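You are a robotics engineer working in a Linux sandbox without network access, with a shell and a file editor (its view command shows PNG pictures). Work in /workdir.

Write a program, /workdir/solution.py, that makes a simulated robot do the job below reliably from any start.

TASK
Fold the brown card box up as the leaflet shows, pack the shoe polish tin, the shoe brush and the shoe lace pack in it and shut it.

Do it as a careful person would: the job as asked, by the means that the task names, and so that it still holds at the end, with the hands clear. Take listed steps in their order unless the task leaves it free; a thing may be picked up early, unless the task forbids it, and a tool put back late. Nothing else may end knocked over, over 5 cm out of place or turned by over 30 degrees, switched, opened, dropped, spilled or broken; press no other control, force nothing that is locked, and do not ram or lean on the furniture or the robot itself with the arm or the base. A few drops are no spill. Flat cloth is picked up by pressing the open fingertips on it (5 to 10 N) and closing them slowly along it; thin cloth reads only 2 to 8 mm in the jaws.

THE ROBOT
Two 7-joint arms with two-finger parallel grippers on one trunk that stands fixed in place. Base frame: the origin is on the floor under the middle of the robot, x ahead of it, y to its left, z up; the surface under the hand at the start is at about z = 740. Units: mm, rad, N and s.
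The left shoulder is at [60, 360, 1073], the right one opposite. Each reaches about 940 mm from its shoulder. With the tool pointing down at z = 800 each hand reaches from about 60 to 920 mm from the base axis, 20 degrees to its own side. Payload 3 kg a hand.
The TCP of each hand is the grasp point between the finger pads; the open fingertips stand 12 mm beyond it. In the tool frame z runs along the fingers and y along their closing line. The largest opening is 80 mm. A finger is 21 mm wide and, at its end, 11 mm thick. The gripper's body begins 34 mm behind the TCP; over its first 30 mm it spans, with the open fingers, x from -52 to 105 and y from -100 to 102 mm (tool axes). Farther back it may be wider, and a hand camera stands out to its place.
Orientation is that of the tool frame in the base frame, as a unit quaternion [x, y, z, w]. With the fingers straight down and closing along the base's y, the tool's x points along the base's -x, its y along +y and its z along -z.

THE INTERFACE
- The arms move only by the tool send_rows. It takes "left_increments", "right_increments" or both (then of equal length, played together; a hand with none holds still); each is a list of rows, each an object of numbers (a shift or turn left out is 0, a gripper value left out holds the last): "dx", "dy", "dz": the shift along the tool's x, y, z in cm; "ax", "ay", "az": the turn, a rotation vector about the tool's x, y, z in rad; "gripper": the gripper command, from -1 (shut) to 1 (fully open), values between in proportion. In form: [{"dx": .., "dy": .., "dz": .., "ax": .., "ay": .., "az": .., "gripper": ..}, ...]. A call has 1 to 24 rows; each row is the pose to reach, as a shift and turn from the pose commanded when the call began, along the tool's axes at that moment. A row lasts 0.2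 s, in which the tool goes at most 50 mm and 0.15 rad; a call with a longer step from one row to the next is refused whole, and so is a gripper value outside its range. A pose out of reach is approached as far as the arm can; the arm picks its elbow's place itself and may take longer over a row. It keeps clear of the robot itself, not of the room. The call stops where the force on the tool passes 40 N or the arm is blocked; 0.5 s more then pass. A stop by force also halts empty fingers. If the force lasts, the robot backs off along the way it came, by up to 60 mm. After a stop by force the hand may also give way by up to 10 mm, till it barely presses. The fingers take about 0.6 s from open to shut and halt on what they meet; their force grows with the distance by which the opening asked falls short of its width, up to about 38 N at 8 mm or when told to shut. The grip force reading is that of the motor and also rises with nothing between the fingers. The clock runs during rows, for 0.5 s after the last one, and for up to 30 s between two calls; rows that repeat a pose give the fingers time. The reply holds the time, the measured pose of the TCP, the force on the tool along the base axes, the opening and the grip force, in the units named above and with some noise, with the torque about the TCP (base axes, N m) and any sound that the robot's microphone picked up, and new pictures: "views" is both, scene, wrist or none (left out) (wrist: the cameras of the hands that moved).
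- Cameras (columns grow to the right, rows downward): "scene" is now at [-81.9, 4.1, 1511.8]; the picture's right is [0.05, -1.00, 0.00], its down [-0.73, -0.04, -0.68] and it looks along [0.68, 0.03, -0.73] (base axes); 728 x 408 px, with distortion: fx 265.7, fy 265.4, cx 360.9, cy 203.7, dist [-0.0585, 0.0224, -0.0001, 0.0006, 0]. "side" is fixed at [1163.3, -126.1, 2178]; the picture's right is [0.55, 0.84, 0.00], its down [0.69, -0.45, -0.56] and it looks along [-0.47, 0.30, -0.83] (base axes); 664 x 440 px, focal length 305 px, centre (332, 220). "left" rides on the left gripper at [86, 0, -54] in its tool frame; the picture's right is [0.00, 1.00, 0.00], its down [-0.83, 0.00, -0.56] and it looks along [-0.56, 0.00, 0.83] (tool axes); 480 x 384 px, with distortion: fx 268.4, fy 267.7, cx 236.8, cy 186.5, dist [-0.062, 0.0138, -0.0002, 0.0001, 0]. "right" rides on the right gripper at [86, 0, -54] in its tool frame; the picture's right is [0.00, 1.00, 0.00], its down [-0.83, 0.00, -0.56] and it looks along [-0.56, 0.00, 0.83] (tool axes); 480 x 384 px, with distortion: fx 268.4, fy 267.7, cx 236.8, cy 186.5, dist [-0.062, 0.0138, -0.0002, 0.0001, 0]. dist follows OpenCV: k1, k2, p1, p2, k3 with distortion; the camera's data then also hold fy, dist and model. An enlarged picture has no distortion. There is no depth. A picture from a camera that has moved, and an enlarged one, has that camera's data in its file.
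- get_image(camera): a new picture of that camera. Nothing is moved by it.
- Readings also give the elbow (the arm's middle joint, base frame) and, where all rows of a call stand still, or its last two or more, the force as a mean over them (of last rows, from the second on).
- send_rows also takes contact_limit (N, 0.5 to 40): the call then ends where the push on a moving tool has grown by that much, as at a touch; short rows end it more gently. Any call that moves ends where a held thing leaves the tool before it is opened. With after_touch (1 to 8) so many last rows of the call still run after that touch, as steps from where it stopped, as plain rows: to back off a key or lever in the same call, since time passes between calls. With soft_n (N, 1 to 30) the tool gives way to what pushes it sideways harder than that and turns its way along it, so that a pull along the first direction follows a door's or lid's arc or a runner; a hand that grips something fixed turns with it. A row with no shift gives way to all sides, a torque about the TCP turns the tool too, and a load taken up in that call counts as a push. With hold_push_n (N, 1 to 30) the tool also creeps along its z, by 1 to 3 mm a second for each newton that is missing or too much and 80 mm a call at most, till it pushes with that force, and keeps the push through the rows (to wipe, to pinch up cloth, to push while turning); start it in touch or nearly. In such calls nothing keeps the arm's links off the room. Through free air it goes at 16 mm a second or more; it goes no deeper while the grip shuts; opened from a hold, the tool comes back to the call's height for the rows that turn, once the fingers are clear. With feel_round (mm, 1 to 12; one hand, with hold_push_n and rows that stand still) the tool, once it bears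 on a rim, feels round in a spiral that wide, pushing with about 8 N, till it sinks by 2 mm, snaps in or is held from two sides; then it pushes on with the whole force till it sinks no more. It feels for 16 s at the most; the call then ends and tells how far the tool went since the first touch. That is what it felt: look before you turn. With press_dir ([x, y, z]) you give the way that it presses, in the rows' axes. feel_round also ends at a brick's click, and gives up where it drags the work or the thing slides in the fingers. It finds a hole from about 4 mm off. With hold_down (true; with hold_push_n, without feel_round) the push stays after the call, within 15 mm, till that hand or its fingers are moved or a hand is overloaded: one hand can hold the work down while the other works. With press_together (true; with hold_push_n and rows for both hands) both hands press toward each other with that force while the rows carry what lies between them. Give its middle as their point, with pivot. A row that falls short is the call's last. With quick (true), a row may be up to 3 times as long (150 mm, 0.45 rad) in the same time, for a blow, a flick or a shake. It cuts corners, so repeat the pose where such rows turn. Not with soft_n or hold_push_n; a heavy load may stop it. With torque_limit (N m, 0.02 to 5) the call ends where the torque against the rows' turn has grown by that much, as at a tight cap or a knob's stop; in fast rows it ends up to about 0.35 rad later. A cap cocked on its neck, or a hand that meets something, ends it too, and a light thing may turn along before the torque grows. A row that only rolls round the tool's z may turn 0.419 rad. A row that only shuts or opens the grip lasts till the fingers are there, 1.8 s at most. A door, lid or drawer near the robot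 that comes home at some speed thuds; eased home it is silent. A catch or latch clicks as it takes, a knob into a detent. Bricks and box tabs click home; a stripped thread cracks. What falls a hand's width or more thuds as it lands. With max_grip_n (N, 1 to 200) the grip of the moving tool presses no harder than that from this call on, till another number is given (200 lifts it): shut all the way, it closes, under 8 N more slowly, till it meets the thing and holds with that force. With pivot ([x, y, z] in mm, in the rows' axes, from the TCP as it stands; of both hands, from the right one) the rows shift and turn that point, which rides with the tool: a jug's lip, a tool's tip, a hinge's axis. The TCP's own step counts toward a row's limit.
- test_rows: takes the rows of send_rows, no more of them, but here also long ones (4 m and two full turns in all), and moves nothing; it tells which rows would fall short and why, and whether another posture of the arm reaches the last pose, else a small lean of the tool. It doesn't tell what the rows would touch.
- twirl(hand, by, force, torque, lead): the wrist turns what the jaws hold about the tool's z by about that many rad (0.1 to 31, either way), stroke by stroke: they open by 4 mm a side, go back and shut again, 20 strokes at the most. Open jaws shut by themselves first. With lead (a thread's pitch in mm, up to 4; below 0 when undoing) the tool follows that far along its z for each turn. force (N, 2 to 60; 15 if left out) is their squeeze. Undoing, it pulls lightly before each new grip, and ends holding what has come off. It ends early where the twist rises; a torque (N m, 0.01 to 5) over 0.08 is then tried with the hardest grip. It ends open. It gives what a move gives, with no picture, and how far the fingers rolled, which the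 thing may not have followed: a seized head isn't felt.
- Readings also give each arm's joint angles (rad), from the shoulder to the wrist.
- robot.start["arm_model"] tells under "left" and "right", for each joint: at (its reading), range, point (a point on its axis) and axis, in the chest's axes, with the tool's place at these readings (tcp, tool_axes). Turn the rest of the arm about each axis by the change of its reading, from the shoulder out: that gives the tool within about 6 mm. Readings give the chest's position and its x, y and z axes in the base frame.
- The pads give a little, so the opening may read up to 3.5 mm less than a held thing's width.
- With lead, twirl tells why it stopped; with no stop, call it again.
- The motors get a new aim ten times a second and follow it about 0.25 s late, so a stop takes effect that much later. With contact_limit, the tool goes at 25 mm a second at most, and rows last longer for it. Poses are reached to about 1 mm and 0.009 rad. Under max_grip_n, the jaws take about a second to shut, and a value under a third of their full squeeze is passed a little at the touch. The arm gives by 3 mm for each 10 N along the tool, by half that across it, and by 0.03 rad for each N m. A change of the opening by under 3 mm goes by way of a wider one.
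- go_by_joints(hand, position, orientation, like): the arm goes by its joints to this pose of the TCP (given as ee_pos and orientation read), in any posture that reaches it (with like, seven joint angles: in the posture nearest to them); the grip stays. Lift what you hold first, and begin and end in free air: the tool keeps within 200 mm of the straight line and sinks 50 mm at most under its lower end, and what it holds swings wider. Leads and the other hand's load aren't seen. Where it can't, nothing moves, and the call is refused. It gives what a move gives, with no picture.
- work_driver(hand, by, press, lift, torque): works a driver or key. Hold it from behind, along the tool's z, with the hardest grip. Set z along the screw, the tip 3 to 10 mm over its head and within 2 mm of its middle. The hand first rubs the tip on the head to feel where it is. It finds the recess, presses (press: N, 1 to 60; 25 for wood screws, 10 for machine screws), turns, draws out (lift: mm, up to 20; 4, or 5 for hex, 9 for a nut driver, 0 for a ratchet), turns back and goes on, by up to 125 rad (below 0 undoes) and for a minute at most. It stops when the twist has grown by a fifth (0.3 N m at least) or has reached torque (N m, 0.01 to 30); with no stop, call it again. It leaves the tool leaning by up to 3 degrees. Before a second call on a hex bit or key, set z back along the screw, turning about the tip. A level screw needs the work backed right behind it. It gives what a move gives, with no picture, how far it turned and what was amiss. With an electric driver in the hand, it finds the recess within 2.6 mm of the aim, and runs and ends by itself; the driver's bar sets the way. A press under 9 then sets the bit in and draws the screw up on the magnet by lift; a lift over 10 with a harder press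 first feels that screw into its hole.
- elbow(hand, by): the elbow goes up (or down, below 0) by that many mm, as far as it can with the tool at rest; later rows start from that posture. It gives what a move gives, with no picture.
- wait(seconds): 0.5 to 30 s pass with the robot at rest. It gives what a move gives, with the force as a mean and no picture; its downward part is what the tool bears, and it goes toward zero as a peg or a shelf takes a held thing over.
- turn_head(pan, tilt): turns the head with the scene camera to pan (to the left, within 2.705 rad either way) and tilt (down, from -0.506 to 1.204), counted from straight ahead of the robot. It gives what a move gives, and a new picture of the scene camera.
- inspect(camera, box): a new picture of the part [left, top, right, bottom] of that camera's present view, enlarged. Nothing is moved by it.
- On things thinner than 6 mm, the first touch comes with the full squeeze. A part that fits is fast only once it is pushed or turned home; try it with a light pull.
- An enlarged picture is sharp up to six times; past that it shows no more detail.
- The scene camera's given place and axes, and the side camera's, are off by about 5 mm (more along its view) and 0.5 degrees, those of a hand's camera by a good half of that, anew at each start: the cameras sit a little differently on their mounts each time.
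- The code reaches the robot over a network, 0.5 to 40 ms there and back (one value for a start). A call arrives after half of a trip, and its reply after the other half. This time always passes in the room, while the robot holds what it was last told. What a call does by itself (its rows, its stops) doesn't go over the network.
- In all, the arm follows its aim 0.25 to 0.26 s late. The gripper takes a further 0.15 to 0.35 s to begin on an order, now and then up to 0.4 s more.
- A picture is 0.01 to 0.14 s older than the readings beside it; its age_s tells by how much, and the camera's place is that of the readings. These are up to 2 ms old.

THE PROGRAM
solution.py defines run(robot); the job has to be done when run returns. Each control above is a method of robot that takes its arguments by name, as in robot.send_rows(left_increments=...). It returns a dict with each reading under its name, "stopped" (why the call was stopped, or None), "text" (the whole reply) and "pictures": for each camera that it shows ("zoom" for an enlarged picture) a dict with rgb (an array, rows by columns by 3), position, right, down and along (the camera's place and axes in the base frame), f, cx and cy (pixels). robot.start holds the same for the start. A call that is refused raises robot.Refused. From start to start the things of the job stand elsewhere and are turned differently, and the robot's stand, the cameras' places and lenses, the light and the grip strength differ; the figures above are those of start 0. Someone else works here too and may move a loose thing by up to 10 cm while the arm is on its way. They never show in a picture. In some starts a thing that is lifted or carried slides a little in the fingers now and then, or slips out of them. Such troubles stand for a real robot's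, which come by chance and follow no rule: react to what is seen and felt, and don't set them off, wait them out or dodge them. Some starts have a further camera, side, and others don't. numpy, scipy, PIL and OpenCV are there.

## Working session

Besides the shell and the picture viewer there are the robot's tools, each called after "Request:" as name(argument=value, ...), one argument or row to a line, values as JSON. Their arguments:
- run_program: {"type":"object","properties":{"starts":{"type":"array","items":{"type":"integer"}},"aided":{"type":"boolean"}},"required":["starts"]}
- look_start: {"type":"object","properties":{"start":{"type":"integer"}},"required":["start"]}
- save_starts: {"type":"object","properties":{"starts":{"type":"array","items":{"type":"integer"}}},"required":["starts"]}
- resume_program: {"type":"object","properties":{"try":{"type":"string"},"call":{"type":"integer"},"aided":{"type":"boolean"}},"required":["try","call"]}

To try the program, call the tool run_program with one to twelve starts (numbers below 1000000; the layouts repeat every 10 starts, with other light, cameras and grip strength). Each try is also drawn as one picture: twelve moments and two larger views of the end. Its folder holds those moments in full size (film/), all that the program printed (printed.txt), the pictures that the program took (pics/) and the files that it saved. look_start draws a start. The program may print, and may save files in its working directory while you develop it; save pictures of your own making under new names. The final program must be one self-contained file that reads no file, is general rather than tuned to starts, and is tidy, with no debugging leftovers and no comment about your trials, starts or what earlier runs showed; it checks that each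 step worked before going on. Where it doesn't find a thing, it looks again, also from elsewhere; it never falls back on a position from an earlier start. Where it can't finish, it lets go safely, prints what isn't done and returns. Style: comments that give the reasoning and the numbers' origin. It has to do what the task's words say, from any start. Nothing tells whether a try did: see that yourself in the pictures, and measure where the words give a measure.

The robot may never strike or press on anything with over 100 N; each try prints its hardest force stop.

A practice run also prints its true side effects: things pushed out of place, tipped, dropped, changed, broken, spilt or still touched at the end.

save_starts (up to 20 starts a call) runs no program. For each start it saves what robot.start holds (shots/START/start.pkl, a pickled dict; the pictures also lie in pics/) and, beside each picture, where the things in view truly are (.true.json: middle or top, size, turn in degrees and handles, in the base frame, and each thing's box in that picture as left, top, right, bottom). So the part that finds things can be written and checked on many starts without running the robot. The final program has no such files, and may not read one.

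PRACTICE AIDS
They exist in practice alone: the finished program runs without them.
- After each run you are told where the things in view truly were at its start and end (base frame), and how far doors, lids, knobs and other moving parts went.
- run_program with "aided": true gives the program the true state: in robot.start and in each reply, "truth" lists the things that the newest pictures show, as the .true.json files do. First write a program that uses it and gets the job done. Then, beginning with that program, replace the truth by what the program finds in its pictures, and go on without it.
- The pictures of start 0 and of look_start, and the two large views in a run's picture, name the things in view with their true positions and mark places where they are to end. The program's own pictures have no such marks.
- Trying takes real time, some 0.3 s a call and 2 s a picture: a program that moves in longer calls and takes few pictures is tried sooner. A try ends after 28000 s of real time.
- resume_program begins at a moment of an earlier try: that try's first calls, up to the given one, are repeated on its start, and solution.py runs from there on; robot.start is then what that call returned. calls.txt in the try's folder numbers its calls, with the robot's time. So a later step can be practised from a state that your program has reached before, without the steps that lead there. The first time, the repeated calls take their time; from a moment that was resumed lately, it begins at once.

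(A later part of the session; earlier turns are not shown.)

View /tmp/re084.png

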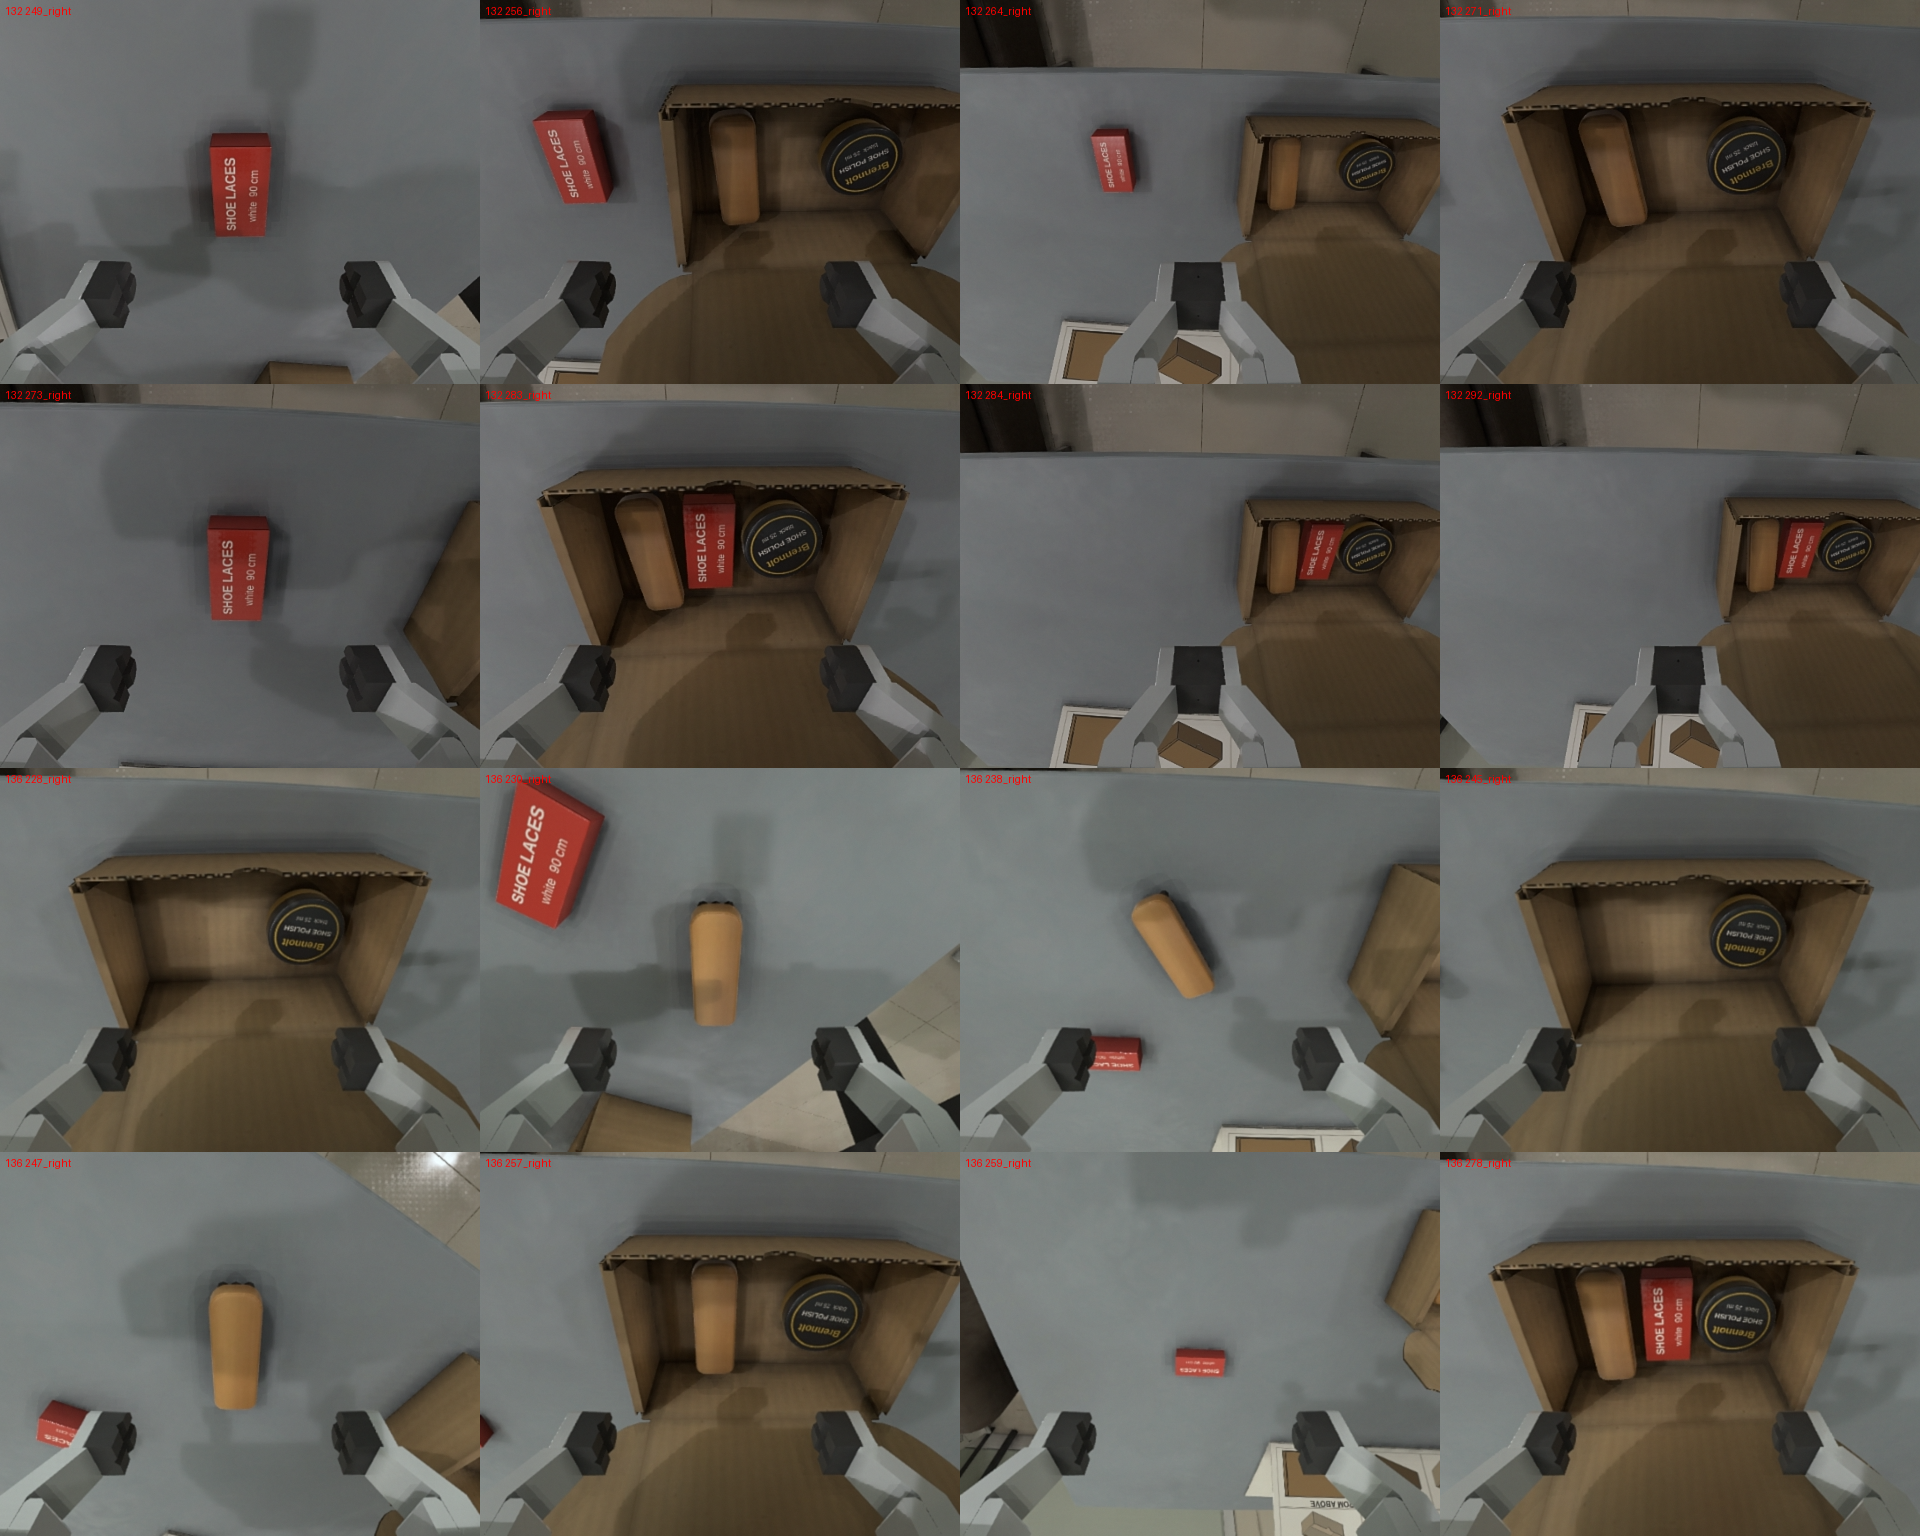

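```bash
cd /workdir; cmp solution.py runs/084_start139/solution.py && cmp solution.py runs/084_start130/solution.py && echo same; grep -n "^import\|^from\|print(" solution.py; python3 -m pyflakes solution.py 2>&1 | head; tail -45 solution.py
```

```text
same
16:from collections import namedtuple
17:from functools import partial
19:import cv2
20:import numpy as np
21:from scipy.spatial.transform import Rotation
1567:            print('The %s hand cannot withdraw: %s' % (hand, refusal))
1577:            print('Stopped: %s. Not done: %s.' % (trouble, '; '.join(task for task, _ in STEPS[number:])))
1579:    print('The box is folded, packed and shut.')
python3.13: No module named pyflakes
            begin(arms, box)
            lower_lid(arms, box)
        except Stopped:
            pass  # the look tells how far the lid has come
        leave_lid(arms, box)
        box = look_at_lid(arms, box)
        if box.angle('lid') > 80:  # a shut lid is bent by about 90 degrees
            return box
    raise Failure('the lid does not stay shut')


# --------------------------------------------------------------------------------------------------------- the job

def start_folding(arms, _):
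    return fold_front(arms, *survey(arms))


STEPS = [('fold up the front wall', start_folding), ('fold up the back wall', fold_back),
         ('turn the four ears in', fold_ears), ('raise and roll in the side walls', fold_sides),
         *[('pack the ' + name, partial(pack, name=name)) for name in THINGS],
         ('fold in the left wing', fold_left_wing),
         ('fold in the right wing and the tuck flap, and shut the lid', shut_lid)]


def let_go(arms):
    """Sets down what a hand still carries, and takes the hands off the card, one after the other."""
    for hand in SIDE:
        try:
            if arms.aim[hand].gap == 0 and arms.gap(hand) > 12:
                arms.attempt(5, contact_limit=5, **{hand: arms.raised(hand, TABLE + 8 - arms.aim[hand].tip[2])})
            arms.attempt(15, max_grip_n=200, **{hand: way_out(arms, hand)})
        except arms.robot.Refused as refusal:
            print('The %s hand cannot withdraw: %s' % (hand, refusal))


def run(robot):
    arms, box = Arms(robot), None
    for number, (_, step) in enumerate(STEPS):
        try:
            box = step(arms, box)
        except (Failure, robot.Refused) as trouble:
            let_go(arms)
            print('Stopped: %s. Not done: %s.' % (trouble, '; '.join(task for task, _ in STEPS[number:])))
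            return
    print('The box is folded, packed and shut.')
```

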